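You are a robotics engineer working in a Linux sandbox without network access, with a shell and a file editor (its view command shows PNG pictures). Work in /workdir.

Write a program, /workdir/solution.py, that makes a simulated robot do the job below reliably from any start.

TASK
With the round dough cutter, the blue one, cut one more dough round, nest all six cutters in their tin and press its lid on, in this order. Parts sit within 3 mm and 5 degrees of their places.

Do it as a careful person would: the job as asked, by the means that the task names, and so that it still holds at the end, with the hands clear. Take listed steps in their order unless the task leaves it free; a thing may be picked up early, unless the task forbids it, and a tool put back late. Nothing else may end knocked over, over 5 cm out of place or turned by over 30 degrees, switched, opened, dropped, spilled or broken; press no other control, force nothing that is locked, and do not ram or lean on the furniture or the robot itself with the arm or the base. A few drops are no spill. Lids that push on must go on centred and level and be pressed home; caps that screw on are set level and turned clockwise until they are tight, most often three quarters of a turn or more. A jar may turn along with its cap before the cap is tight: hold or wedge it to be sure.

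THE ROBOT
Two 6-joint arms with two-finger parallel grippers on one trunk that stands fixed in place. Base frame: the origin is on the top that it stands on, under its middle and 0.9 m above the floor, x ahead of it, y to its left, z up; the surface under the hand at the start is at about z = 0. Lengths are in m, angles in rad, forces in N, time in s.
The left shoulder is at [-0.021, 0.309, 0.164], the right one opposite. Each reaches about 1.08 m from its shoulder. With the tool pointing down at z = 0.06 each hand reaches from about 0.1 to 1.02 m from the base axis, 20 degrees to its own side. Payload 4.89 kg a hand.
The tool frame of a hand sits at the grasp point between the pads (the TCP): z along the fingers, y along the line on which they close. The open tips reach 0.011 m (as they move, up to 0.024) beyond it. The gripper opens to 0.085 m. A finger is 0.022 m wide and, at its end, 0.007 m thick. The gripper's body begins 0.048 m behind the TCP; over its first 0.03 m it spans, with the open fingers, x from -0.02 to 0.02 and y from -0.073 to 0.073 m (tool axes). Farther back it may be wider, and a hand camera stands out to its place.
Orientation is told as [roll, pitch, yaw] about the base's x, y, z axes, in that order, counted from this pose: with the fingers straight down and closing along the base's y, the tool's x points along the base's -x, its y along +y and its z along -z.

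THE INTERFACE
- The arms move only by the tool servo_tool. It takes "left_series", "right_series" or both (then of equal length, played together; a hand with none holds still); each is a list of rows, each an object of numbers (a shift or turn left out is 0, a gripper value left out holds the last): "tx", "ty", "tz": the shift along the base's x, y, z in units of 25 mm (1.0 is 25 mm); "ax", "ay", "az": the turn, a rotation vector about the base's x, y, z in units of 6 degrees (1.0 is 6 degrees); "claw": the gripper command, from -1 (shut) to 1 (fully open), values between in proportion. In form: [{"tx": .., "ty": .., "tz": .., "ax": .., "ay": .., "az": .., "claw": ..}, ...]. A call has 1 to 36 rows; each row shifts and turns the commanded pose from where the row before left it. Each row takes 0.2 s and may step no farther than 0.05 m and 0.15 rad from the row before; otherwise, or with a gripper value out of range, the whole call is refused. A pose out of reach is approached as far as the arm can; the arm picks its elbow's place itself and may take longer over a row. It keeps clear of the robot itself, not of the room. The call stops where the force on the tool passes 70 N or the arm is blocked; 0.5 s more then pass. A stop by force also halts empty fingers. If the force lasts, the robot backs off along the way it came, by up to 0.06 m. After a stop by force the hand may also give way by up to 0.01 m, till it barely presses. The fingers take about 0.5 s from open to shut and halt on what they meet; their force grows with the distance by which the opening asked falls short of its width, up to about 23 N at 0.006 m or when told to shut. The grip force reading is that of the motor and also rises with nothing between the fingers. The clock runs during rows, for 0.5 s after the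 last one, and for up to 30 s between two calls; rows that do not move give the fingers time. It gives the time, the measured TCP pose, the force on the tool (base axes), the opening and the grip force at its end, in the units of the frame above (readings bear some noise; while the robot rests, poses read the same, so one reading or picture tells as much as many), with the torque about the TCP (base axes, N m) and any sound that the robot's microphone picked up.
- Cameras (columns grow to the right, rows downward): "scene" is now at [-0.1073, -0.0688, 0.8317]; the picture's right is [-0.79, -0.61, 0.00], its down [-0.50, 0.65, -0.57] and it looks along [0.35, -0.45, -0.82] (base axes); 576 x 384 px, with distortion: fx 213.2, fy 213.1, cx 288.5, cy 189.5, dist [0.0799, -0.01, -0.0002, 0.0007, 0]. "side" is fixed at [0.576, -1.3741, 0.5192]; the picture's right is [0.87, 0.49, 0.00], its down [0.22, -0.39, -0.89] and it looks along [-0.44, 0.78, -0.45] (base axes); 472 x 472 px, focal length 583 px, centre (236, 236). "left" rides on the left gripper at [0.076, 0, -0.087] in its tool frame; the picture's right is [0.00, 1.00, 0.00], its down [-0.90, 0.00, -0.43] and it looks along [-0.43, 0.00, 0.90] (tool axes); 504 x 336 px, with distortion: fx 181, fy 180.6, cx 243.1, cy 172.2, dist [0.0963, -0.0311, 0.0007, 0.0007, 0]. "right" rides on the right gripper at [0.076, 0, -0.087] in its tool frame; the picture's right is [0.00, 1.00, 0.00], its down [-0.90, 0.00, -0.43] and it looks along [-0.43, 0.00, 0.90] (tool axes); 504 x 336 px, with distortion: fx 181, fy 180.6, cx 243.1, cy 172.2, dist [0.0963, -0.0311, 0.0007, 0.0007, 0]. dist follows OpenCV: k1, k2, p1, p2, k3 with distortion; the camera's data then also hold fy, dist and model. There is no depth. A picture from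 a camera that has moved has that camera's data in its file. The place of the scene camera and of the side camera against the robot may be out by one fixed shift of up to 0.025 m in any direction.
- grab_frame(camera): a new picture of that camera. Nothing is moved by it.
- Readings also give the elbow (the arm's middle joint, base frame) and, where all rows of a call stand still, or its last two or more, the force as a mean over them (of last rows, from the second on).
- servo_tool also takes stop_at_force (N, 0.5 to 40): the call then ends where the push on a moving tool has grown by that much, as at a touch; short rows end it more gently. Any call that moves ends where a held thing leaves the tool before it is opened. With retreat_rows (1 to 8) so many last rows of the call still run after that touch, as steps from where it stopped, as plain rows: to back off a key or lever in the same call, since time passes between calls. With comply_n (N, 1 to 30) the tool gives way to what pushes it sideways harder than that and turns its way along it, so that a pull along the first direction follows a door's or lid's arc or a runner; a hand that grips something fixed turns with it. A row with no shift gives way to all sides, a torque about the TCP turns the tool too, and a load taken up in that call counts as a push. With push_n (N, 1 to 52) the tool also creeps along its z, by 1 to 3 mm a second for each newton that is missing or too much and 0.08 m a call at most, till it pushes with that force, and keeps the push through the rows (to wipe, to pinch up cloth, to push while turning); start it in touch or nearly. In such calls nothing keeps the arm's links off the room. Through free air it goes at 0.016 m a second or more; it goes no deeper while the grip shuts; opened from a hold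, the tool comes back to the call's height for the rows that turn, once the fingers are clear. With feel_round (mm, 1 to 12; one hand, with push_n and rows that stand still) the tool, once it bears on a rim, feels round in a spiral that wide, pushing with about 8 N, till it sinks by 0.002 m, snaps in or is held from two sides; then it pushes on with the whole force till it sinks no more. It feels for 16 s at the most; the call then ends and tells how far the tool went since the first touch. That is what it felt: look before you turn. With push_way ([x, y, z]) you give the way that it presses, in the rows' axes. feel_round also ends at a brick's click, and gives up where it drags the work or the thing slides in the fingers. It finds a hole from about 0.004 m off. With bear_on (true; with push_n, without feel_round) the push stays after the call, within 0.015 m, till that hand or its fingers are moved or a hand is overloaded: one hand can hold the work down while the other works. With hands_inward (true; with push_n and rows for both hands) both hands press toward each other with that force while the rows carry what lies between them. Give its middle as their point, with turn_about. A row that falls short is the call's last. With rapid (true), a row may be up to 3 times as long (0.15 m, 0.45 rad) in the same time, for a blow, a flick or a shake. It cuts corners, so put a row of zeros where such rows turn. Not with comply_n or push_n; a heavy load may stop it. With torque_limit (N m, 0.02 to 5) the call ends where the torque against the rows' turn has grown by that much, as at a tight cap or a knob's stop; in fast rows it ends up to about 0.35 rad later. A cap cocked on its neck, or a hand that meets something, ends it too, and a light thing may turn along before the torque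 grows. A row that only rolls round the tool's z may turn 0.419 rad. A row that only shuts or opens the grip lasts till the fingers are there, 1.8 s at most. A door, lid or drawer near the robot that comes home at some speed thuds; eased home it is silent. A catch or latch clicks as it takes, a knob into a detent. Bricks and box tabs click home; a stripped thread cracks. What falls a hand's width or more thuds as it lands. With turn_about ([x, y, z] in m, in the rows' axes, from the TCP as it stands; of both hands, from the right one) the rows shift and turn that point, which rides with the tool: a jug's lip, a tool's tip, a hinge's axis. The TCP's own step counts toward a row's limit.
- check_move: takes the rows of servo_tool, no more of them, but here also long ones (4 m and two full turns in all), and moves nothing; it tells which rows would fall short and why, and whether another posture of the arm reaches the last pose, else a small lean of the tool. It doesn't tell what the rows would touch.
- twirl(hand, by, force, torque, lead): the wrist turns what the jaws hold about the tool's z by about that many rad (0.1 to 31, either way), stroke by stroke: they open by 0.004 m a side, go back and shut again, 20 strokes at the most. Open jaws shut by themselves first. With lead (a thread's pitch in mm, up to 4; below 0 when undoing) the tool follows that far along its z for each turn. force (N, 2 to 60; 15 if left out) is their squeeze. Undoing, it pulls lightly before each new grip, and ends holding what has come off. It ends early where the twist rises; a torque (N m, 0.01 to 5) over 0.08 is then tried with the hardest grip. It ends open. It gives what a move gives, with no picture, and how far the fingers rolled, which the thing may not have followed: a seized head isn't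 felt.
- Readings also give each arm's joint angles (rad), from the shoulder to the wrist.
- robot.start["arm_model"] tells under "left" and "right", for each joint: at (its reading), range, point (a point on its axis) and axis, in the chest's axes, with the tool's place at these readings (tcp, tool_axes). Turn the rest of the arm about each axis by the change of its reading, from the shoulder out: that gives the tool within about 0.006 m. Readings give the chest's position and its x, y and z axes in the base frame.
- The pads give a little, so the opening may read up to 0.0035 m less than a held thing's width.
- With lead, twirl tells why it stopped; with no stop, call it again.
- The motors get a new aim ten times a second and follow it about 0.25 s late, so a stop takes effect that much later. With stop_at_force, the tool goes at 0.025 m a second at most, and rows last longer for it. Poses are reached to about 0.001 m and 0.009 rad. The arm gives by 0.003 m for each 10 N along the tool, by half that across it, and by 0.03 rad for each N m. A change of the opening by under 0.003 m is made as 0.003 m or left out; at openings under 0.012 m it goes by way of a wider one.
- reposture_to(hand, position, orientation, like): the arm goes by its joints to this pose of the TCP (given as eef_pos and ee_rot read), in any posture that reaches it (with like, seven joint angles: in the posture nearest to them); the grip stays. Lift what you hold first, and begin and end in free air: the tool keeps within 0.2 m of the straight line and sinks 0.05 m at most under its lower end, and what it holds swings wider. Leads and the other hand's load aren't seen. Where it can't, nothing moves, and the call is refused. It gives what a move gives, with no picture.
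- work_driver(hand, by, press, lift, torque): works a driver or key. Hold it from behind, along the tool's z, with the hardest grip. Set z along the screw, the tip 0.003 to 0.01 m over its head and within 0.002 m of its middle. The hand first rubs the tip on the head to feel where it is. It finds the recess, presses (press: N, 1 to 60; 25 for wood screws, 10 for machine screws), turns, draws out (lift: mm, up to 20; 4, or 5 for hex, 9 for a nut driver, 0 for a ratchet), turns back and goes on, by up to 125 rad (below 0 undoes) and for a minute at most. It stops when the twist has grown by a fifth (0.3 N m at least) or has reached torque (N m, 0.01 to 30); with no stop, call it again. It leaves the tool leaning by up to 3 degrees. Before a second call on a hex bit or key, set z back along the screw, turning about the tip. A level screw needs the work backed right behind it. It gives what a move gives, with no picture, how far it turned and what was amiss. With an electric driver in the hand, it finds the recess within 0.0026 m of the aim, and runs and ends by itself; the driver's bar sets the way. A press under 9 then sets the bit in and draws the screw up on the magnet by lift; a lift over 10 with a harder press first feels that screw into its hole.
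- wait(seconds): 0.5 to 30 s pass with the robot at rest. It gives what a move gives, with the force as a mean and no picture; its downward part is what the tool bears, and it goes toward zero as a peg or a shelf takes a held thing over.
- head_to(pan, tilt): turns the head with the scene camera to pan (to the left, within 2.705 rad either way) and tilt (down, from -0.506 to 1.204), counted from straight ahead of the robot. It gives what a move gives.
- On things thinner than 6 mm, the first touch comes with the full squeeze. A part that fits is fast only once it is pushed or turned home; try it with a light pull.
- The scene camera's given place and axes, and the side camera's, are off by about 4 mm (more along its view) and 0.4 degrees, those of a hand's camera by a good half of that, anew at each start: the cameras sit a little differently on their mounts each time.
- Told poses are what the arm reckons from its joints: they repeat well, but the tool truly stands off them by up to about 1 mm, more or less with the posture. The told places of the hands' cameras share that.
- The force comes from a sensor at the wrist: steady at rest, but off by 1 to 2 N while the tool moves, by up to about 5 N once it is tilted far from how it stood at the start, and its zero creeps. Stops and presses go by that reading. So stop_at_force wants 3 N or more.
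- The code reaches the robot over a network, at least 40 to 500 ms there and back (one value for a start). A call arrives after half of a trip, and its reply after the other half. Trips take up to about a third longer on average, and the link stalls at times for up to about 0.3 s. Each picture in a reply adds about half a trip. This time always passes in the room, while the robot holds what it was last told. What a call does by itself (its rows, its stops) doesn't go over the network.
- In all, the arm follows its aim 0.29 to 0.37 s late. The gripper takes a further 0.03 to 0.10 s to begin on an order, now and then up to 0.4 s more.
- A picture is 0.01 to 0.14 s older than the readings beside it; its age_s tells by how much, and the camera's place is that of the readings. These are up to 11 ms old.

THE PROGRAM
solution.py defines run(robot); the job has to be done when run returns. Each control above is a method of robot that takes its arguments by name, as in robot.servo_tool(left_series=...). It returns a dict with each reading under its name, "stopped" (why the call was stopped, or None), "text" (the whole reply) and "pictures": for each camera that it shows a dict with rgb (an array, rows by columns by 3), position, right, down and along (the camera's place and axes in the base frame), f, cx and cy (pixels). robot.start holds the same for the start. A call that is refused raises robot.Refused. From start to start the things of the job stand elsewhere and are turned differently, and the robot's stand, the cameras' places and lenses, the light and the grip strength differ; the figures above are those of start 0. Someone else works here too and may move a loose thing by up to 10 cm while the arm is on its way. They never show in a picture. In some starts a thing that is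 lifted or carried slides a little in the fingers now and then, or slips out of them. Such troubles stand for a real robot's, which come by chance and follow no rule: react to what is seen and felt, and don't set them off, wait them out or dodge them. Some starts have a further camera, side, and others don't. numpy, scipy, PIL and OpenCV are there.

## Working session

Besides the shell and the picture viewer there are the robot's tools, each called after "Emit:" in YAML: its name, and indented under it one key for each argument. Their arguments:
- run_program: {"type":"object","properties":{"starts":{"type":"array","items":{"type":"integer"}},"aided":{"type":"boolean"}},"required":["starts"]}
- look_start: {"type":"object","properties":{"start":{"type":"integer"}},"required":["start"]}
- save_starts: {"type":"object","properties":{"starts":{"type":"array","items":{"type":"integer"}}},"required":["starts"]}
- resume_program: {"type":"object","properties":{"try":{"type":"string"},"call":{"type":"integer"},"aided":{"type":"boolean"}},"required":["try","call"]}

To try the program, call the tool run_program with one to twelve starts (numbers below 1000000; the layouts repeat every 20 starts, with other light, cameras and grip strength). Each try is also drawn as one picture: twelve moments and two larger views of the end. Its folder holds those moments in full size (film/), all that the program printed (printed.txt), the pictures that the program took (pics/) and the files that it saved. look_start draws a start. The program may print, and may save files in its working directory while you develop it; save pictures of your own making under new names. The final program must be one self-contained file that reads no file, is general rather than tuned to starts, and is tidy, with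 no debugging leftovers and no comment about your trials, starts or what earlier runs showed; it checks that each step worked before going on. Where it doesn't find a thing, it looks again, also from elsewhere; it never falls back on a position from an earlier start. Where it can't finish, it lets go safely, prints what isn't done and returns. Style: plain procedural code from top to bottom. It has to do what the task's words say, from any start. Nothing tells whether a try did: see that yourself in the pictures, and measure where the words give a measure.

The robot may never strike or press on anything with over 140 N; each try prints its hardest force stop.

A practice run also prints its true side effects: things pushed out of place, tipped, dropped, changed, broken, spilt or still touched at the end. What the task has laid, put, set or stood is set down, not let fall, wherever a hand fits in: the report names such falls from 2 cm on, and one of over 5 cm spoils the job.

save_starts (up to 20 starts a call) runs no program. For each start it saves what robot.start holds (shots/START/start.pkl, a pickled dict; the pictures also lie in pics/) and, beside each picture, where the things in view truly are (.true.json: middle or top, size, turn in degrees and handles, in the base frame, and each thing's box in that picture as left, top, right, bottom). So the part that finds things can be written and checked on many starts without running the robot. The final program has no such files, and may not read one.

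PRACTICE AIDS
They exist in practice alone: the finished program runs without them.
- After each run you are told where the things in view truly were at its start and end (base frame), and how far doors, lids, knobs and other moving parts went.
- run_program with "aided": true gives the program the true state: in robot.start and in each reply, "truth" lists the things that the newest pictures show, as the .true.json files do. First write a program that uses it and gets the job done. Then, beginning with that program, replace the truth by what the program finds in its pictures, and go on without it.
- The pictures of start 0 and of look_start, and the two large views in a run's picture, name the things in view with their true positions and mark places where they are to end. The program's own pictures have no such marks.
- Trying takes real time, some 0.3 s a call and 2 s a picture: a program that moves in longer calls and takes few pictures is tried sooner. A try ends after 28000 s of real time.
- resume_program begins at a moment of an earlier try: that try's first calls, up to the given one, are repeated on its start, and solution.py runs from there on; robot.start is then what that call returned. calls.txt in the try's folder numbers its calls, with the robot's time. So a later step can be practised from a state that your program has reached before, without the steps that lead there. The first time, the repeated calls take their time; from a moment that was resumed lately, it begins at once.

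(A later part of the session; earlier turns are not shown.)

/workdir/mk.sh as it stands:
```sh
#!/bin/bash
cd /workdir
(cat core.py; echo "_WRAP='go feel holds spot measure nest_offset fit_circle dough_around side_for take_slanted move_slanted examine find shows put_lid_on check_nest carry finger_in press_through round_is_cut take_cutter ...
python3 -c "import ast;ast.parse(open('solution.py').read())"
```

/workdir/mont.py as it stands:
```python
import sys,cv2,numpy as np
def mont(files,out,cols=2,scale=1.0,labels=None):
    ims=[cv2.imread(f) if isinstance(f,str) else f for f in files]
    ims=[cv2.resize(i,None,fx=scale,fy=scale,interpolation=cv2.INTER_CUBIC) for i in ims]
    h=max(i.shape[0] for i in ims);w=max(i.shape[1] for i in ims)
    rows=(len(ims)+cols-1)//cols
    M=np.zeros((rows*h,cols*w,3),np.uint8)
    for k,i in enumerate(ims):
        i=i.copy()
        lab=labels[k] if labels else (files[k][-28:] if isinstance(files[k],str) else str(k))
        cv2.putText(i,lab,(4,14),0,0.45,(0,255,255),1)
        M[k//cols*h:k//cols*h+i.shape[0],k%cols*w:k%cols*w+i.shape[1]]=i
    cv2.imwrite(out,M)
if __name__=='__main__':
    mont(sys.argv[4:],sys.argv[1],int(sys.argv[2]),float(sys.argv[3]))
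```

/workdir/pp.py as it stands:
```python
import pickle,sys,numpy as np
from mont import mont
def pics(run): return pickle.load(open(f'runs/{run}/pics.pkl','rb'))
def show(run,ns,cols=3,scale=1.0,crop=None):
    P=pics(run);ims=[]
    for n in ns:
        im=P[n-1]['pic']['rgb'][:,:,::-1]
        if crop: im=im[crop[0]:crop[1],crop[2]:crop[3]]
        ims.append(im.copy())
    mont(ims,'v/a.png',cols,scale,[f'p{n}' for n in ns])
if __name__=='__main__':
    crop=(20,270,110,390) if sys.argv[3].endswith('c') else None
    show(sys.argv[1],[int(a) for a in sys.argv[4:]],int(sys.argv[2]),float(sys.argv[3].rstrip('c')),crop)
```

Emit:
run_program:
  starts: [210,211,212,213,214,215,216,217,202,204]

```text
start 210: the program ran to its end; ended at 272 s after 186 calls; force stops 0; side effects: none; picture: runs/039_start210/film.png
truly, at the start (base frame, m): round dough cutter middle [0.302, -0.232, 0.025], turned -83.0 degrees; dough sheet middle [0.389, -0.266, 0.004]; cutter tin middle [0.182, -0.683, 0.022], turned -88.0 degrees; giant dough cutter middle [-0.012, -0.727, 0.017], turned 80.0 degrees; wide dough cutter middle [0.162, -0.815, 0.017], turned -90.0 degrees; large dough cutter middle [0.271, -0.867, 0.017], turned -39.0 degrees; small dough cutter middle [0.286, -0.761, 0.017], turned -62.0 degrees; tiny dough cutter middle [0.35, -0.681, 0.017], turned 23.0 degrees; cutter tin lid middle [0.017, -0.992, 0.019], turned -175.0 degrees; rolling pin middle [0.43, 0.19, 0.028], turned 2.0 degrees; serving plate middle [0.45, -0.83, 0.01], turned -90.0 degrees; mug middle [0.51, -0.985, 0.048], turned -150.0 degrees; silicone baking mat middle [0.45, -0.25, 0.0], its own corners [[0.199, 0.1, 0.0], [0.199, -0.6, 0.0], [0.702, -0.6, 0.0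], [0.702, 0.1, 0.0]], 99% lying open; kitchen scale middle [0.32, -1.07, 0.009], turned -90.0 degrees; oil dish middle [0.79, 0.04, 0.023], turned -90.0 degrees; measuring jug middle [0.64, -0.815, 0.073], turned -120.0 degrees
truly, at the end (base frame, m): round dough cutter middle [0.181, -0.683, 0.021], turned -162.0 degrees; dough sheet middle [0.393, -0.264, 0.005]; cutter tin middle [0.182, -0.683, 0.022], turned -88.0 degrees; giant dough cutter middle [0.182, -0.682, 0.021], turned 121.0 degrees; wide dough cutter middle [0.181, -0.684, 0.021], turned -81.0 degrees; large dough cutter middle [0.183, -0.684, 0.021], turned -40.0 degrees; small dough cutter middle [0.183, -0.684, 0.021], turned -71.0 degrees; tiny dough cutter middle [0.181, -0.683, 0.021], turned 0.0 degrees; cutter tin lid middle [0.182, -0.683, 0.053], turned -146.0 degrees; rolling pin middle [0.43, 0.19, 0.028], turned 2.0 degrees; serving plate middle [0.45, -0.83, 0.01], turned -90.0 degrees; dough round middle [0.287, -0.361, 0.005]; dough scrap middle [0.257, -0.341, 0.004]; dough round middle [0.279, -0.3, 0.006]
truly, parts that move: kitchen scale tare button slides from 0 (shut) to 2 (open) mm: -0 at the start, -0 to -0 on the way, -0 at the end; pan cupboard door turns from 0 (shut) to 108 (open) degrees: 0 at the start, 0 to 0 on the way, 0 at the end
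Done: a round is cut, the six cutters are nested and the lid is on.

start 211: the program ran to its end; ended at 245 s after 174 calls; force stops 0; side effects: none; picture: runs/039_start211/film.png
truly, at the start (base frame, m): round dough cutter middle [0.302, -0.232, 0.025], turned -83.0 degrees; dough sheet middle [0.389, -0.266, 0.004]; cutter tin middle [0.188, -0.675, 0.022], turned -90.0 degrees; giant dough cutter middle [0.035, -0.784, 0.017], turned -79.0 degrees; wide dough cutter middle [0.162, -0.815, 0.017], turned -90.0 degrees; large dough cutter middle [0.282, -0.816, 0.017], turned 121.0 degrees; small dough cutter middle [0.309, -0.703, 0.017], turned -179.0 degrees; tiny dough cutter middle [0.345, -0.634, 0.017], turned 3.0 degrees; cutter tin lid middle [0.096, -1.07, 0.019], turned -43.0 degrees; serving plate middle [0.45, -0.83, 0.01], turned -90.0 degrees; mug middle [0.51, -0.985, 0.048], turned -150.0 degrees; kitchen scale middle [0.32, -1.07, 0.009], turned -90.0 degrees; kitchen scale tare button middle [0.234, -1.125, 0.019], slid to -0.0 (shut 0.0, open 0.002); measuring jug middle [0.64, -0.815, 0.073], turned -120.0 degrees; kettle switch middle [0.606, -1.032, 0.038], turned to -0.0 degrees (shut 0.0, open 14.0); sponge middle [0.515, -1.12, 0.016]
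truly, at the end (base frame, m): round dough cutter middle [0.188, -0.676, 0.021], turned -160.0 degrees; dough sheet middle [0.389, -0.266, 0.005]; cutter tin middle [0.188, -0.676, 0.022], turned -90.0 degrees; giant dough cutter middle [0.189, -0.676, 0.021], turned -49.0 degrees; wide dough cutter middle [0.187, -0.676, 0.021], turned -77.0 degrees; large dough cutter middle [0.188, -0.676, 0.021], turned 118.0 degrees; small dough cutter middle [0.188, -0.675, 0.021], turned 167.0 degrees; tiny dough cutter middle [0.187, -0.675, 0.021], turned -24.0 degrees; cutter tin lid middle [0.188, -0.676, 0.053], turned -20.0 degrees; rolling pin middle [0.43, 0.19, 0.028], turned 2.0 degrees; serving plate middle [0.45, -0.83, 0.01], turned -90.0 degrees; dough round middle [0.284, -0.364, 0.005]; dough scrap middle [0.252, -0.345, 0.004]; dough round middle [0.273, -0.304, 0.006]; artificial mandarin plant middle [0.568, -0.518, 0.119], turned -40.0 degrees
truly, parts that move: kitchen scale tare button slides from 0 (shut) to 2 (open) mm: -0 at the start, -0 to -0 on the way, -0 at the end; kettle switch turns from 0 (shut) to 14 (open) degrees: -0 at the start, -0 to -0 on the way, -0 at the end
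Done: a round is cut, the six cutters are nested and the lid is on.

start 212: the program ran to its end; ended at 351 s after 205 calls; force stops 0; side effects: none; picture: runs/039_start212/film.png
truly, at the start (base frame, m): round dough cutter middle [0.302, -0.182, 0.025], turned -83.0 degrees; dough sheet middle [0.389, -0.216, 0.004]; cutter tin middle [0.184, -0.627, 0.022], turned -87.0 degrees; giant dough cutter middle [0.024, -0.712, 0.017], turned 156.0 degrees; wide dough cutter middle [0.173, -0.764, 0.017], turned -91.0 degrees; large dough cutter middle [0.171, -0.874, 0.017], turned -178.0 degrees; small dough cutter middle [0.312, -0.653, 0.017], turned -92.0 degrees; tiny dough cutter middle [0.279, -0.811, 0.017], turned 171.0 degrees; cutter tin lid middle [0.008, -0.928, 0.019], turned 30.0 degrees; mug middle [0.51, -0.935, 0.048], turned -150.0 degrees; kitchen scale middle [0.32, -1.02, 0.009], turned -90.0 degrees; serving plate middle [0.45, -0.78, 0.01], turned -90.0 degrees; kitchen scale tare button middle [0.234, -1.075, 0.019], slid to -0.0 (shut 0.0, open 0.002); kettle lid middle [0.715, -0.967, 0.215], turned to -0.0 degrees (shut 0.0, open 82.0); silicone baking mat middle [0.45, -0.2, 0.0], its own corners [[0.199, 0.15, 0.0], [0.198, -0.55, 0.0], [0.701, -0.55, 0.0], [0.702, 0.15, 0.0]], 99% lying open; sponge middle [0.515, -1.07, 0.016]
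truly, at the end (base frame, m): round dough cutter middle [0.183, -0.626, 0.021], turned -53.0 degrees; dough sheet middle [0.389, -0.216, 0.005]; cutter tin middle [0.184, -0.628, 0.022], turned -87.0 degrees; giant dough cutter middle [0.183, -0.628, 0.021], turned -166.0 degrees; wide dough cutter middle [0.184, -0.628, 0.021], turned -108.0 degrees; large dough cutter middle [0.184, -0.628, 0.021], turned -67.0 degrees; small dough cutter middle [0.184, -0.628, 0.021], turned -8.0 degrees; tiny dough cutter middle [0.183, -0.627, 0.021], turned -97.0 degrees; cutter tin lid middle [0.184, -0.628, 0.053], turned -180.0 degrees; rolling pin middle [0.43, 0.24, 0.028], turned 2.0 degrees; serving plate middle [0.45, -0.78, 0.01], turned -90.0 degrees; dough round middle [0.284, -0.314, 0.005]; dough scrap middle [0.252, -0.295, 0.004]; silicone baking mat middle [0.45, -0.2, 0.0], its own corners [[0.199, 0.15, 0.0], [0.198, -0.55, 0.0], [0.701, -0.55, 0.0], [0.702, 0.15, 0.0]], 99% lying open; dough round middle [0.274, -0.254, 0.006]; artificial mandarin plant middle [0.568, -0.468, 0.119], turned -40.0 degrees
truly, parts that move: kitchen scale tare button slides from 0 (shut) to 2 (open) mm: -0 at the start, -0 to -0 on the way, -0 at the end; kettle lid turns from 0 (shut) to 82 (open) degrees: -0 at the start, -0 to -0 on the way, -0 at the end; pan cupboard door turns from 0 (shut) to 108 (open) degrees: 0 at the start, 0 to 0 on the way, 0 at the end
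Done: a round is cut, the six cutters are nested and the lid is on.

start 213: the program ran to its end; ended at 289 s after 198 calls; force stops 0; side effects: none; picture: runs/039_start213/film.png
truly, at the start (base frame, m): round dough cutter middle [0.302, -0.132, 0.025], turned -83.0 degrees; dough sheet middle [0.389, -0.166, 0.004]; cutter tin middle [0.189, -0.589, 0.022], turned -92.0 degrees; giant dough cutter middle [0.016, -0.633, 0.017], turned 125.0 degrees; wide dough cutter middle [0.162, -0.715, 0.017], turned -90.0 degrees; large dough cutter middle [0.277, -0.749, 0.017], turned -20.0 degrees; small dough cutter middle [0.353, -0.586, 0.017], turned 76.0 degrees; tiny dough cutter middle [0.163, -0.858, 0.017], turned -52.0 degrees; cutter tin lid middle [0.007, -0.914, 0.019], turned 177.0 degrees; kitchen scale middle [0.32, -0.97, 0.009], turned -90.0 degrees; mug middle [0.51, -0.885, 0.048], turned -150.0 degrees; kitchen scale tare button middle [0.234, -1.025, 0.019], slid to -0.0 (shut 0.0, open 0.002); sponge middle [0.515, -1.02, 0.016]; serving plate middle [0.45, -0.73, 0.01], turned -90.0 degrees; kettle switch middle [0.606, -0.932, 0.038], turned to -0.0 degrees (shut 0.0, open 14.0); silicone baking mat middle [0.45, -0.15, 0.0], its own corners [[0.199, 0.2, 0.0], [0.198, -0.5, 0.0], [0.701, -0.5, 0.0], [0.702, 0.2, 0.0]], 99% lying open
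truly, at the end (base frame, m): round dough cutter middle [0.19, -0.59, 0.021], turned -63.0 degrees; dough sheet middle [0.389, -0.166, 0.005]; cutter tin middle [0.19, -0.59, 0.022], turned -92.0 degrees; giant dough cutter middle [0.191, -0.591, 0.021], turned 173.0 degrees; wide dough cutter middle [0.191, -0.591, 0.021], turned -62.0 degrees; large dough cutter middle [0.19, -0.591, 0.021], turned 75.0 degrees; small dough cutter middle [0.191, -0.591, 0.021], turned 143.0 degrees; tiny dough cutter middle [0.191, -0.591, 0.021], turned 61.0 degrees; cutter tin lid middle [0.19, -0.59, 0.053], turned -49.0 degrees; serving plate middle [0.45, -0.73, 0.01], turned -90.0 degrees; rolling pin middle [0.43, 0.29, 0.028], turned 2.0 degrees; silicone baking mat middle [0.45, -0.15, 0.0], its own corners [[0.199, 0.2, 0.0], [0.199, -0.5, 0.0], [0.701, -0.5, 0.0], [0.702, 0.2, 0.0]], 99% lying open; dough round middle [0.284, -0.264, 0.005]; dough scrap middle [0.252, -0.245, 0.004]; dough round middle [0.274, -0.204, 0.006]; kitchen scale middle [0.32, -0.97, 0.009], turned -90.0 degrees
truly, parts that move: kitchen scale tare button slides from 0 (shut) to 2 (open) mm: -0 at the start, -0 to -0 on the way, -0 at the end; kettle switch turns from 0 (shut) to 14 (open) degrees: -0 at the start, -0 to -0 on the way, -0 at the end; pan cupboard door turns from 0 (shut) to 108 (open) degrees: 0 at the start, 0 to 0 on the way, 0 at the end
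Done: a round is cut, the six cutters are nested and the lid is on.

start 214: the program ran to its end; ended at 267 s after 171 calls; force stops 0; side effects: none; picture: runs/039_start214/film.png
truly, at the start (base frame, m): round dough cutter middle [0.302, -0.282, 0.025], turned -83.0 degrees; dough sheet middle [0.389, -0.316, 0.004]; cutter tin middle [0.188, -0.725, 0.022], turned -90.0 degrees; giant dough cutter middle [0.03, -0.716, 0.017], turned -117.0 degrees; wide dough cutter middle [0.162, -0.865, 0.017], turned -90.0 degrees; large dough cutter middle [0.29, -0.908, 0.017], turned -9.0 degrees; small dough cutter middle [0.294, -0.813, 0.017], turned -58.0 degrees; tiny dough cutter middle [0.3, -0.695, 0.017], turned -66.0 degrees; cutter tin lid middle [0.05, -1.031, 0.019], turned -80.0 degrees; serving plate middle [0.45, -0.88, 0.01], turned -90.0 degrees; rolling pin middle [0.43, 0.14, 0.028], turned 2.0 degrees; mug middle [0.51, -1.035, 0.048], turned -150.0 degrees; kitchen scale middle [0.32, -1.12, 0.009], turned -90.0 degrees; measuring jug middle [0.64, -0.865, 0.073], turned -120.0 degrees; kettle lid middle [0.715, -1.067, 0.215], turned to -0.0 degrees (shut 0.0, open 82.0); kitchen scale tare button middle [0.234, -1.175, 0.019], slid to -0.0 (shut 0.0, open 0.002)
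truly, at the end (base frame, m): round dough cutter middle [0.188, -0.726, 0.021], turned -159.0 degrees; dough sheet middle [0.394, -0.314, 0.005]; cutter tin middle [0.188, -0.726, 0.022], turned -90.0 degrees; giant dough cutter middle [0.189, -0.726, 0.021], turned -89.0 degrees; wide dough cutter middle [0.188, -0.725, 0.021], turned -101.0 degrees; large dough cutter middle [0.188, -0.725, 0.021], turned -13.0 degrees; small dough cutter middle [0.187, -0.725, 0.021], turned -65.0 degrees; tiny dough cutter middle [0.188, -0.726, 0.021], turned -85.0 degrees; cutter tin lid middle [0.188, -0.726, 0.053], turned -57.0 degrees; rolling pin middle [0.43, 0.14, 0.028], turned 2.0 degrees; serving plate middle [0.45, -0.88, 0.01], turned -90.0 degrees; dough round middle [0.287, -0.411, 0.005]; dough scrap middle [0.257, -0.392, 0.004]; dough round middle [0.279, -0.351, 0.006]; artificial mandarin plant middle [0.569, -0.567, 0.119], turned -40.0 degrees
truly, parts that move: kettle lid turns from 0 (shut) to 82 (open) degrees: -0 at the start, -0 to -0 on the way, -0 at the end; kitchen scale tare button slides from 0 (shut) to 2 (open) mm: -0 at the start, -0 to -0 on the way, -0 at the end; pan cupboard door turns from 0 (shut) to 108 (open) degrees: 0 at the start, 0 to 0 on the way, 0 at the end
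Done: a round is cut, the six cutters are nested and the lid is on.

start 215: the program ran to its end; ended at 303 s after 202 calls; force stops 0; side effects: none; picture: runs/039_start215/film.png
truly, at the start (base frame, m): round dough cutter middle [0.281, -0.374, 0.018], turned -163.0 degrees; dough sheet middle [0.389, -0.166, 0.004]; cutter tin middle [0.192, -0.582, 0.022], turned -87.0 degrees; giant dough cutter middle [0.004, -0.654, 0.017], turned -160.0 degrees; wide dough cutter middle [0.167, -0.718, 0.017], turned -97.0 degrees; large dough cutter middle [0.289, -0.777, 0.017], turned 88.0 degrees; small dough cutter middle [0.306, -0.595, 0.017], turned -5.0 degrees; tiny dough cutter middle [0.365, -0.578, 0.017], turned -169.0 degrees; cutter tin lid middle [0.045, -0.893, 0.019], turned 133.0 degrees; kitchen scale tare button middle [0.234, -1.025, 0.019], slid to -0.0 (shut 0.0, open 0.002); kitchen scale middle [0.32, -0.97, 0.009], turned -90.0 degrees; silicone baking mat middle [0.45, -0.15, 0.0], its own corners [[0.199, 0.2, 0.0], [0.198, -0.5, 0.0], [0.701, -0.5, 0.0], [0.702, 0.2, 0.0]], 99% lying open; dough round middle [0.274, -0.204, 0.006]; dough scrap middle [0.252, -0.245, 0.004]; dough round middle [0.284, -0.264, 0.005]; mug middle [0.51, -0.885, 0.048], turned -150.0 degrees
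truly, at the end (base frame, m): round dough cutter middle [0.191, -0.583, 0.021], turned -148.0 degrees; dough sheet middle [0.387, -0.166, 0.005]; cutter tin middle [0.192, -0.583, 0.022], turned -87.0 degrees; giant dough cutter middle [0.19, -0.583, 0.021], turned -108.0 degrees; wide dough cutter middle [0.191, -0.583, 0.021], turned -76.0 degrees; large dough cutter middle [0.191, -0.582, 0.021], turned -177.0 degrees; small dough cutter middle [0.192, -0.583, 0.021], turned 70.0 degrees; tiny dough cutter middle [0.19, -0.582, 0.021], turned -72.0 degrees; cutter tin lid middle [0.192, -0.583, 0.053], turned -96.0 degrees; serving plate middle [0.45, -0.73, 0.01], turned -90.0 degrees; rolling pin middle [0.43, 0.29, 0.028], turned 2.0 degrees; silicone baking mat middle [0.449, -0.15, 0.0], its own corners [[0.197, 0.199, 0.0], [0.198, -0.5, 0.0], [0.702, -0.499, 0.0], [0.699, 0.199, 0.0]], 99% lying open; dough round middle [0.283, -0.264, 0.005]; dough scrap middle [0.252, -0.246, 0.004]; dough round middle [0.273, -0.204, 0.006]; artificial mandarin plant middle [0.568, -0.417, 0.119], turned -40.0 degrees
truly, parts that move: kitchen scale tare button slides from 0 (shut) to 2 (open) mm: -0 at the start, -0 to -0 on the way, -0 at the end; pan cupboard door turns from 0 (shut) to 108 (open) degrees: 0 at the start, 0 to 0 on the way, 0 at the end
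Done: a round is cut, the six cutters are nested and the lid is on.

start 216: the program ran to its end; ended at 296 s after 188 calls; force stops 0; side effects: none; picture: runs/039_start216/film.png
truly, at the start (base frame, m): round dough cutter middle [0.306, -0.23, 0.025], turned -87.0 degrees; dough sheet middle [0.389, -0.266, 0.004]; cutter tin middle [0.188, -0.675, 0.022], turned -90.0 degrees; giant dough cutter middle [0.021, -0.757, 0.017], turned 53.0 degrees; wide dough cutter middle [0.162, -0.815, 0.017], turned -90.0 degrees; large dough cutter middle [0.28, -0.898, 0.017], turned 176.0 degrees; small dough cutter middle [0.278, -0.745, 0.017], turned -80.0 degrees; tiny dough cutter middle [0.291, -0.649, 0.017], turned 127.0 degrees; cutter tin lid middle [0.091, -0.983, 0.019], turned -65.0 degrees; serving plate middle [0.45, -0.83, 0.01], turned -90.0 degrees; mug middle [0.51, -0.985, 0.048], turned -150.0 degrees; kitchen scale middle [0.32, -1.07, 0.009], turned -90.0 degrees; kitchen scale tare button middle [0.234, -1.125, 0.019], slid to -0.0 (shut 0.0, open 0.002); measuring jug middle [0.64, -0.815, 0.073], turned -120.0 degrees; kettle switch middle [0.606, -1.032, 0.038], turned to -0.0 degrees (shut 0.0, open 14.0); kettle lid middle [0.715, -1.017, 0.215], turned to -0.0 degrees (shut 0.0, open 82.0)
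truly, at the end (base frame, m): round dough cutter middle [0.188, -0.676, 0.021], turned -164.0 degrees; dough sheet middle [0.389, -0.266, 0.005]; cutter tin middle [0.188, -0.676, 0.022], turned -90.0 degrees; giant dough cutter middle [0.188, -0.676, 0.021], turned 58.0 degrees; wide dough cutter middle [0.188, -0.677, 0.021], turned -76.0 degrees; large dough cutter middle [0.189, -0.676, 0.021], turned 178.0 degrees; small dough cutter middle [0.189, -0.675, 0.021], turned -57.0 degrees; tiny dough cutter middle [0.187, -0.676, 0.021], turned 109.0 degrees; cutter tin lid middle [0.188, -0.676, 0.053], turned -42.0 degrees; rolling pin middle [0.43, 0.19, 0.028], turned 2.0 degrees; serving plate middle [0.45, -0.83, 0.01], turned -90.0 degrees; dough round middle [0.284, -0.364, 0.005]; dough scrap middle [0.253, -0.345, 0.004]; dough round middle [0.274, -0.304, 0.006]; artificial mandarin plant middle [0.568, -0.518, 0.119], turned -40.0 degrees
truly, parts that move: kitchen scale tare button slides from 0 (shut) to 2 (open) mm: -0 at the start, -0 to -0 on the way, -0 at the end; kettle switch turns from 0 (shut) to 14 (open) degrees: -0 at the start, -0 to -0 on the way, -0 at the end; kettle lid turns from 0 (shut) to 82 (open) degrees: -0 at the start, -0 to -0 on the way, -0 at the end
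Done: a round is cut, the six cutters are nested and the lid is on.

start 217: the program ran to its end; ended at 266 s after 184 calls; force stops 0; side effects: none; picture: runs/039_start217/film.png
truly, at the start (base frame, m): round dough cutter middle [0.302, -0.232, 0.025], turned -83.0 degrees; dough sheet middle [0.389, -0.266, 0.004]; cutter tin middle [0.184, -0.673, 0.022], turned -91.0 degrees; giant dough cutter middle [0.018, -0.776, 0.017], turned -68.0 degrees; wide dough cutter middle [0.175, -0.851, 0.017], turned -72.0 degrees; large dough cutter middle [0.289, -0.921, 0.017], turned 1.0 degrees; small dough cutter middle [0.294, -0.79, 0.017], turned -68.0 degrees; tiny dough cutter middle [0.308, -0.636, 0.017], turned 122.0 degrees; cutter tin lid middle [0.104, -1.014, 0.019], turned -174.0 degrees; serving plate middle [0.45, -0.83, 0.01], turned -90.0 degrees; mug middle [0.51, -0.985, 0.048], turned -150.0 degrees; kitchen scale middle [0.32, -1.07, 0.009], turned -90.0 degrees; kitchen scale tare button middle [0.234, -1.125, 0.019], slid to -0.0 (shut 0.0, open 0.002); measuring jug middle [0.64, -0.815, 0.073], turned -120.0 degrees; kettle switch middle [0.606, -1.032, 0.038], turned to -0.0 degrees (shut 0.0, open 14.0); sponge middle [0.515, -1.12, 0.016]
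truly, at the end (base frame, m): round dough cutter middle [0.183, -0.674, 0.021], turned -162.0 degrees; dough sheet middle [0.389, -0.266, 0.005]; cutter tin middle [0.184, -0.674, 0.022], turned -91.0 degrees; giant dough cutter middle [0.184, -0.673, 0.021], turned -35.0 degrees; wide dough cutter middle [0.183, -0.674, 0.021], turned -60.0 degrees; large dough cutter middle [0.182, -0.674, 0.021], turned 3.0 degrees; small dough cutter middle [0.183, -0.673, 0.021], turned -74.0 degrees; tiny dough cutter middle [0.184, -0.673, 0.021], turned 99.0 degrees; cutter tin lid middle [0.184, -0.674, 0.053], turned -153.0 degrees; rolling pin middle [0.43, 0.19, 0.028], turned 2.0 degrees; serving plate middle [0.45, -0.83, 0.01], turned -90.0 degrees; dough round middle [0.284, -0.364, 0.005]; dough scrap middle [0.253, -0.345, 0.004]; dough round middle [0.274, -0.304, 0.006]; artificial mandarin plant middle [0.568, -0.518, 0.119], turned -40.0 degrees
truly, parts that move: kitchen scale tare button slides from 0 (shut) to 2 (open) mm: -0 at the start, -0 to -0 on the way, -0 at the end; kettle switch turns from 0 (shut) to 14 (open) degrees: -0 at the start, -0 to -0 on the way, -0 at the end
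Done: a round is cut, the six cutters are nested and the lid is on.

start 202: the program ran to its end; ended at 363 s after 199 calls; force stops 0; side effects: none; picture: runs/039_start202/film.png
truly, at the start (base frame, m): round dough cutter middle [0.218, -0.413, 0.018], turned -105.0 degrees; dough sheet middle [0.389, -0.166, 0.004]; cutter tin middle [0.183, -0.588, 0.022], turned -92.0 degrees; giant dough cutter middle [0.012, -0.66, 0.017], turned 120.0 degrees; wide dough cutter middle [0.162, -0.715, 0.017], turned -90.0 degrees; large dough cutter middle [0.269, -0.775, 0.017], turned -21.0 degrees; small dough cutter middle [0.307, -0.64, 0.017], turned -106.0 degrees; tiny dough cutter middle [0.352, -0.55, 0.017], turned 74.0 degrees; cutter tin lid middle [0.056, -0.883, 0.019], turned -126.0 degrees; kitchen scale tare button middle [0.234, -1.025, 0.019], slid to -0.0 (shut 0.0, open 0.002); kitchen scale middle [0.32, -0.97, 0.009], turned -90.0 degrees; silicone baking mat middle [0.45, -0.15, 0.0], its own corners [[0.199, 0.2, 0.0], [0.199, -0.5, 0.0], [0.702, -0.5, 0.0], [0.702, 0.2, 0.0]], 99% lying open; dough round middle [0.274, -0.204, 0.006]; mug middle [0.51, -0.885, 0.048], turned -150.0 degrees; sponge middle [0.515, -1.02, 0.016]; serving plate middle [0.45, -0.73, 0.01], turned -90.0 degrees
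truly, at the end (base frame, m): round dough cutter middle [0.184, -0.589, 0.021], turned -21.0 degrees; dough sheet middle [0.389, -0.166, 0.005]; cutter tin middle [0.183, -0.588, 0.022], turned -92.0 degrees; giant dough cutter middle [0.182, -0.588, 0.021], turned 170.0 degrees; wide dough cutter middle [0.184, -0.588, 0.021], turned -73.0 degrees; large dough cutter middle [0.183, -0.588, 0.021], turned 74.0 degrees; small dough cutter middle [0.183, -0.588, 0.021], turned -29.0 degrees; tiny dough cutter middle [0.182, -0.587, 0.021], turned 134.0 degrees; cutter tin lid middle [0.183, -0.588, 0.053], turned 1.0 degrees; serving plate middle [0.45, -0.73, 0.01], turned -90.0 degrees; rolling pin middle [0.43, 0.29, 0.028], turned 2.0 degrees; silicone baking mat middle [0.45, -0.15, 0.0], its own corners [[0.198, 0.199, 0.0], [0.198, -0.5, 0.0], [0.702, -0.5, 0.0], [0.701, 0.2, 0.0]], 99% lying open; dough round middle [0.284, -0.264, 0.005]; dough scrap middle [0.252, -0.245, 0.004]; dough round middle [0.274, -0.204, 0.006]; kitchen scale middle [0.32, -0.97, 0.009], turned -90.0 degrees
truly, parts that move: kitchen scale tare button slides from 0 (shut) to 2 (open) mm: -0 at the start, -0 to -0 on the way, -0 at the end
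Done: a round is cut, the six cutters are nested and the lid is on.

start 204: the program ran to its end; ended at 288 s after 209 calls; force stops 0; side effects: none; picture: runs/039_start204/film.png
truly, at the start (base frame, m): round dough cutter middle [0.216, -0.194, 0.018], turned 94.0 degrees; dough sheet middle [0.389, -0.266, 0.004]; cutter tin middle [0.185, -0.669, 0.022], turned -91.0 degrees; giant dough cutter middle [-0.029, -0.695, 0.017], turned 175.0 degrees; wide dough cutter middle [0.162, -0.815, 0.017], turned -90.0 degrees; large dough cutter middle [0.275, -0.875, 0.017], turned -33.0 degrees; small dough cutter middle [0.3, -0.771, 0.017], turned -51.0 degrees; tiny dough cutter middle [0.335, -0.691, 0.017], turned 141.0 degrees; cutter tin lid middle [0.011, -0.942, 0.019], turned 80.0 degrees; serving plate middle [0.45, -0.83, 0.01], turned -90.0 degrees; mug middle [0.51, -0.985, 0.048], turned -150.0 degrees; kitchen scale middle [0.32, -1.07, 0.009], turned -90.0 degrees; kitchen scale tare button middle [0.234, -1.125, 0.019], slid to -0.0 (shut 0.0, open 0.002); measuring jug middle [0.64, -0.815, 0.073], turned -120.0 degrees; kettle switch middle [0.606, -1.032, 0.038], turned to -0.0 degrees (shut 0.0, open 14.0); sponge middle [0.515, -1.12, 0.016]
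truly, at the end (base frame, m): round dough cutter middle [0.185, -0.67, 0.021], turned 40.0 degrees; dough sheet middle [0.392, -0.266, 0.005]; cutter tin middle [0.186, -0.669, 0.022], turned -91.0 degrees; giant dough cutter middle [0.185, -0.668, 0.021], turned -140.0 degrees; wide dough cutter middle [0.185, -0.669, 0.021], turned -77.0 degrees; large dough cutter middle [0.186, -0.669, 0.021], turned -32.0 degrees; small dough cutter middle [0.185, -0.669, 0.021], turned -58.0 degrees; tiny dough cutter middle [0.184, -0.669, 0.021], turned 122.0 degrees; cutter tin lid middle [0.186, -0.669, 0.053], turned 112.0 degrees; rolling pin middle [0.43, 0.19, 0.028], turned 2.0 degrees; serving plate middle [0.45, -0.83, 0.01], turned -90.0 degrees; dough round middle [0.285, -0.363, 0.005]; dough scrap middle [0.255, -0.344, 0.004]; dough round middle [0.276, -0.303, 0.006]; artificial mandarin plant middle [0.568, -0.517, 0.119], turned -40.0 degrees
truly, parts that move: kitchen scale tare button slides from 0 (shut) to 2 (open) mm: -0 at the start, -0 to -0 on the way, -0 at the end; kettle switch turns from 0 (shut) to 14 (open) degrees: -0 at the start, -0 to -0 on the way, -0 at the end; pan cupboard door turns from 0 (shut) to 108 (open) degrees: 0 at the start, 0 to 0 on the way, 0 at the end
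Done: a round is cut, the six cutters are nested and the lid is on.
```

```bash
cd /workdir && cat > cuts.py <<'EOF'
import sys,glob,cv2
from mont import mont
ims=[];lab=[]
for r in sorted(glob.glob('runs/%s*'%sys.argv[1])):
    f=sorted(glob.glob(r+'/pics/*left.png')+glob.glob(r+'/pics/*left.jpg'))
    im=cv2.imread(f[-1]); ims.append(im[30:240,130:370].copy()); lab.append(r.split('start')[1])
mont(ims,'v/a.png',5 if len(ims)<=10 else 6,1.0,lab)
EOF
python3 cuts.py 039; ls runs/039_start210; grep -h "left the tool" runs/039*/calls.txt | cut -c1-160; head -3 runs/039_start210/calls.txt | cut -c1-200
```

```text
calls.txt
film
film.png
pics
printed.txt
solution.py
1 5.1 s servo_tool
2 6.3 s servo_tool
3 8.9 s servo_tool
```

View /workdir/v/a.png

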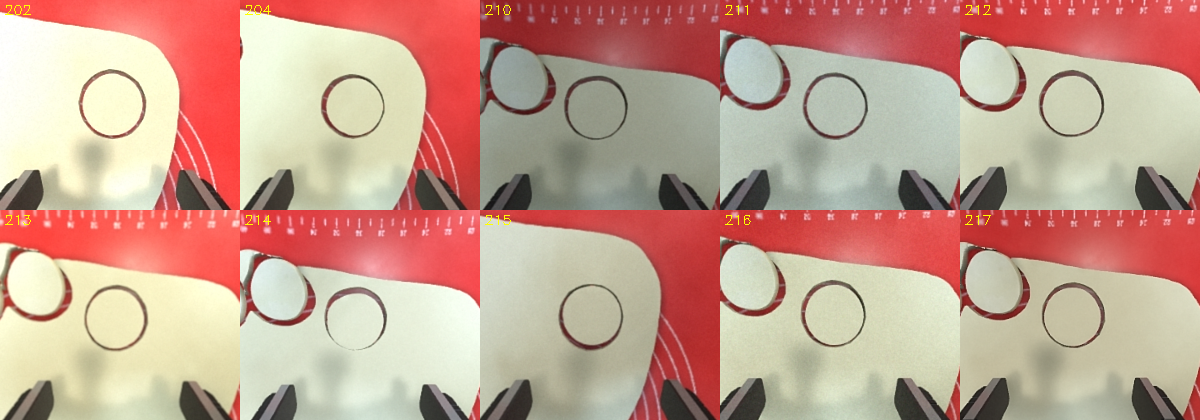

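```bash
cd /workdir && grep -l "left the tool" runs/*/log.txt runs/*/printed.txt 2>/dev/null | tr '\n' ' '; echo; for f in $(grep -l "left the tool" runs/*/log.txt); do echo $f; grep -B3 -A4 "left the tool" $f | grep -v fit_circle | cut -c1-120; done | head -50
```

```text
runs/026_start119/log.txt runs/026_start122/log.txt runs/027_start118/log.txt runs/038_start141/log.txt runs/009_start0/printed.txt runs/013_start4/printed.txt runs/014_start25/printed.txt 
runs/026_start119/log.txt
[110 c54 p14] feel right [-0.0256, -0.8817, 0.0464] -3.3248 0.0000 -> 0.0011 F [0.8, -0.4, 0.6] z 0.0454
[111 c55 p14] holds right 0.0035 -> True w 0.0037
[111 c55 p14] take_cutter giant [-0.0162, -0.8314] 0.0000 -3.3248 0.0000 0.0140 -> True 
[111 c56 p14] STOP stopped in row 4 (right hand): the held thing left the tool; the commanded pose is now the measured o
[113 c56 p14] holds right 0.0035 -> False w 0.0
[113 c56 p14] holds right 0.0035 -> False w 0.0
[113 c56 p14] carry 0.0035 -> False 
[116 c57 p14] put_in_tin giant [-0.0162, -0.8314] 0 -> False 
runs/026_start122/log.txt
[180 c98 p24] feel right [0.1772, -0.7551, 0.0454] -2.8052 0.0000 -> 0.0003 F [-0.6, 0.0, 0.4] z 0.0453
[181 c99 p24] holds right 0.0035 -> True w 0.0042
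[181 c99 p24] take_cutter wide [0.1629, -0.7144] 0.0000 -2.8052 0.0000 0.0140 -> True 
[181 c100 p24] STOP stopped in row 4 (right hand): the held thing left the tool; the commanded pose is now the measured 
[183 c100 p24] holds right 0.0035 -> False w 0.0
[183 c100 p24] holds right 0.0035 -> False w 0.0
[183 c100 p24] carry 0.0035 -> False 
[186 c101 p24] put_in_tin wide [0.1629, -0.7144] 0 -> False 
runs/027_start118/log.txt
[169 c3 p2] nest_offset wide [0.1875, -0.6751] -> [-0.0015, -0.0015] err [-0.5, -0.5]
[176 c8 p2] feel right [0.186, -0.6766, 0.0436] -2.6782 0.0000 -> 0.0005 F [-0.6, -0.3, -0.3] z 0.0433
[178 c11 p2] STOP stopped in row 1 (right hand): the held thing left the tool; the commanded pose is now the measured on
[182 c14 p3] spot tin [0.1875, -0.6751] 0.1300 -> ([0.1875, -0.6751],0.9166) 
--
[270 c79 p16] nest_offset wide [0.1747, -0.6869] -> [-0.0063, -0.0016] err [-0.3, 0.4]
[274 c82 p16] feel right [0.1685, -0.6884, 0.0436] -2.6782 0.0000 -> 0.0007 F [-0.3, -0.1, -0.1] z 0.043
[278 c86 p16] STOP stopped in row 1 (right hand): the held thing left the tool; the commanded pose is now the measured o
[282 c89 p17] spot tin [0.1747, -0.6869] 0.1300 -> ([0.1747, -0.6869],0.9586) 
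runs/038_start141/log.txt
[250 c166 p46] feel right [0.0547, -0.9725, 0.0409] -3.1511 0.0000 -> 0.0004 F [-0.4, -1.4, 0.5] z 0.0405
[252 c167 p46] holds right 0.0275 -> True w 0.0277
[252 c167 p46] take_lid [0.0547, -0.9725] -3.1511 0.0000 -> True 
[252 c168 p46] STOP stopped in row 4 (right hand): the held thing left the tool; the commanded pose is now the measured 
[253 c168 p46] holds right 0.0275 -> False w 0.0
[253 c168 p46] holds right 0.0275 -> False w 0.0
[253 c168 p46] carry 0.0275 -> False 
[256 c170 p46] put_lid_on [0.0547, -0.9725] 0.0050 -> False 
```

```bash
cd /workdir && grep -h -B1 "left the tool" runs/009_start0/printed.txt runs/013_start4/printed.txt runs/014_start25/printed.txt | cut -c1-150 | head -12; python3 - <<'EOF'
from pp import pics
import numpy as np
for run,key,ks in (('026_start119','giant dough cutter',range(13,19)),('026_start122','wide dough cutter',range(23,29)),('038_start141','cutter tin lid',range(45,51))):
    P=pics(run); last=None
    for k in ks:
        for t in P[k-1]['truth'] or []:
            if t['name']==key and t['centre']!=last: print(run,k,t['centre'],t.get('turn'),t.get('tilt')); last=t['centre']
EOF
```

```text
 t 24.3 cmd [0.213, -0.921, 0.042] p [0.2127, -0.9221, 0.0439] r [-0.005, -0.001, -0.805] F [-1.7, -0.6, 6.1] w 0.0856 g 2.0 
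grip t 25.7 cmd [0.2131, -0.9221, 0.0414] p [0.2131, -0.9221, 0.0414] r [0.002, 0.002, -0.803] F [0.5, -0.6, 1.0] w 0.0397 g 0.0 stopped in row 3 (rig
      >> stopped in row 3 (right hand): the held thing left the tool; the commanded pose is now the measured one
--
      >> stops so far: 1, the hardest at 70 N
 t 72.5 cmd [0.1614, -0.813, 0.0773] p [0.1614, -0.813, 0.0773] r [-0.006, 0.005, -0.798] F [-0.1, -1.1, 0.1] w 0.0557 g 0.1 stopped in row 2 (right h
      >> stops so far: 1, the hardest at 70 N
      >> stopped in row 2 (right hand): the held thing left the tool; the commanded pose is now the measured one
--
 t 63.4 cmd [0.216, -0.194, 0.094] p [0.2153, -0.1945, 0.0953] r [0.0, 0.003, 0.969] F [0.1, 0.0, -1.0] w 0.056 g 25.7 
 t 67.5 cmd [0.1853, -0.6724, 0.0958] p [0.1853, -0.6724, 0.0958] r [0.0, 0.0, -1.108] F [0.6, -0.1, 0.3] w 0.0 g 21.3 stopped in row 16 (right hand):
      >> stopped in row 16 (right hand): the held thing left the tool; the commanded pose is now the measured one
026_start119 13 [-0.017, -0.832, 0.017] None 0
026_start119 15 [-0.015, -0.835, 0.017] None 0
026_start122 23 [0.162, -0.715, 0.017] None 0
026_start122 25 [0.163, -0.715, 0.017] None 0
038_start141 45 [0.055, -0.974, 0.019] None 0
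038_start141 47 [0.052, -0.974, 0.019] None 0
```

```bash
cd /workdir && ./mk.sh
```

```text
(no output)
```

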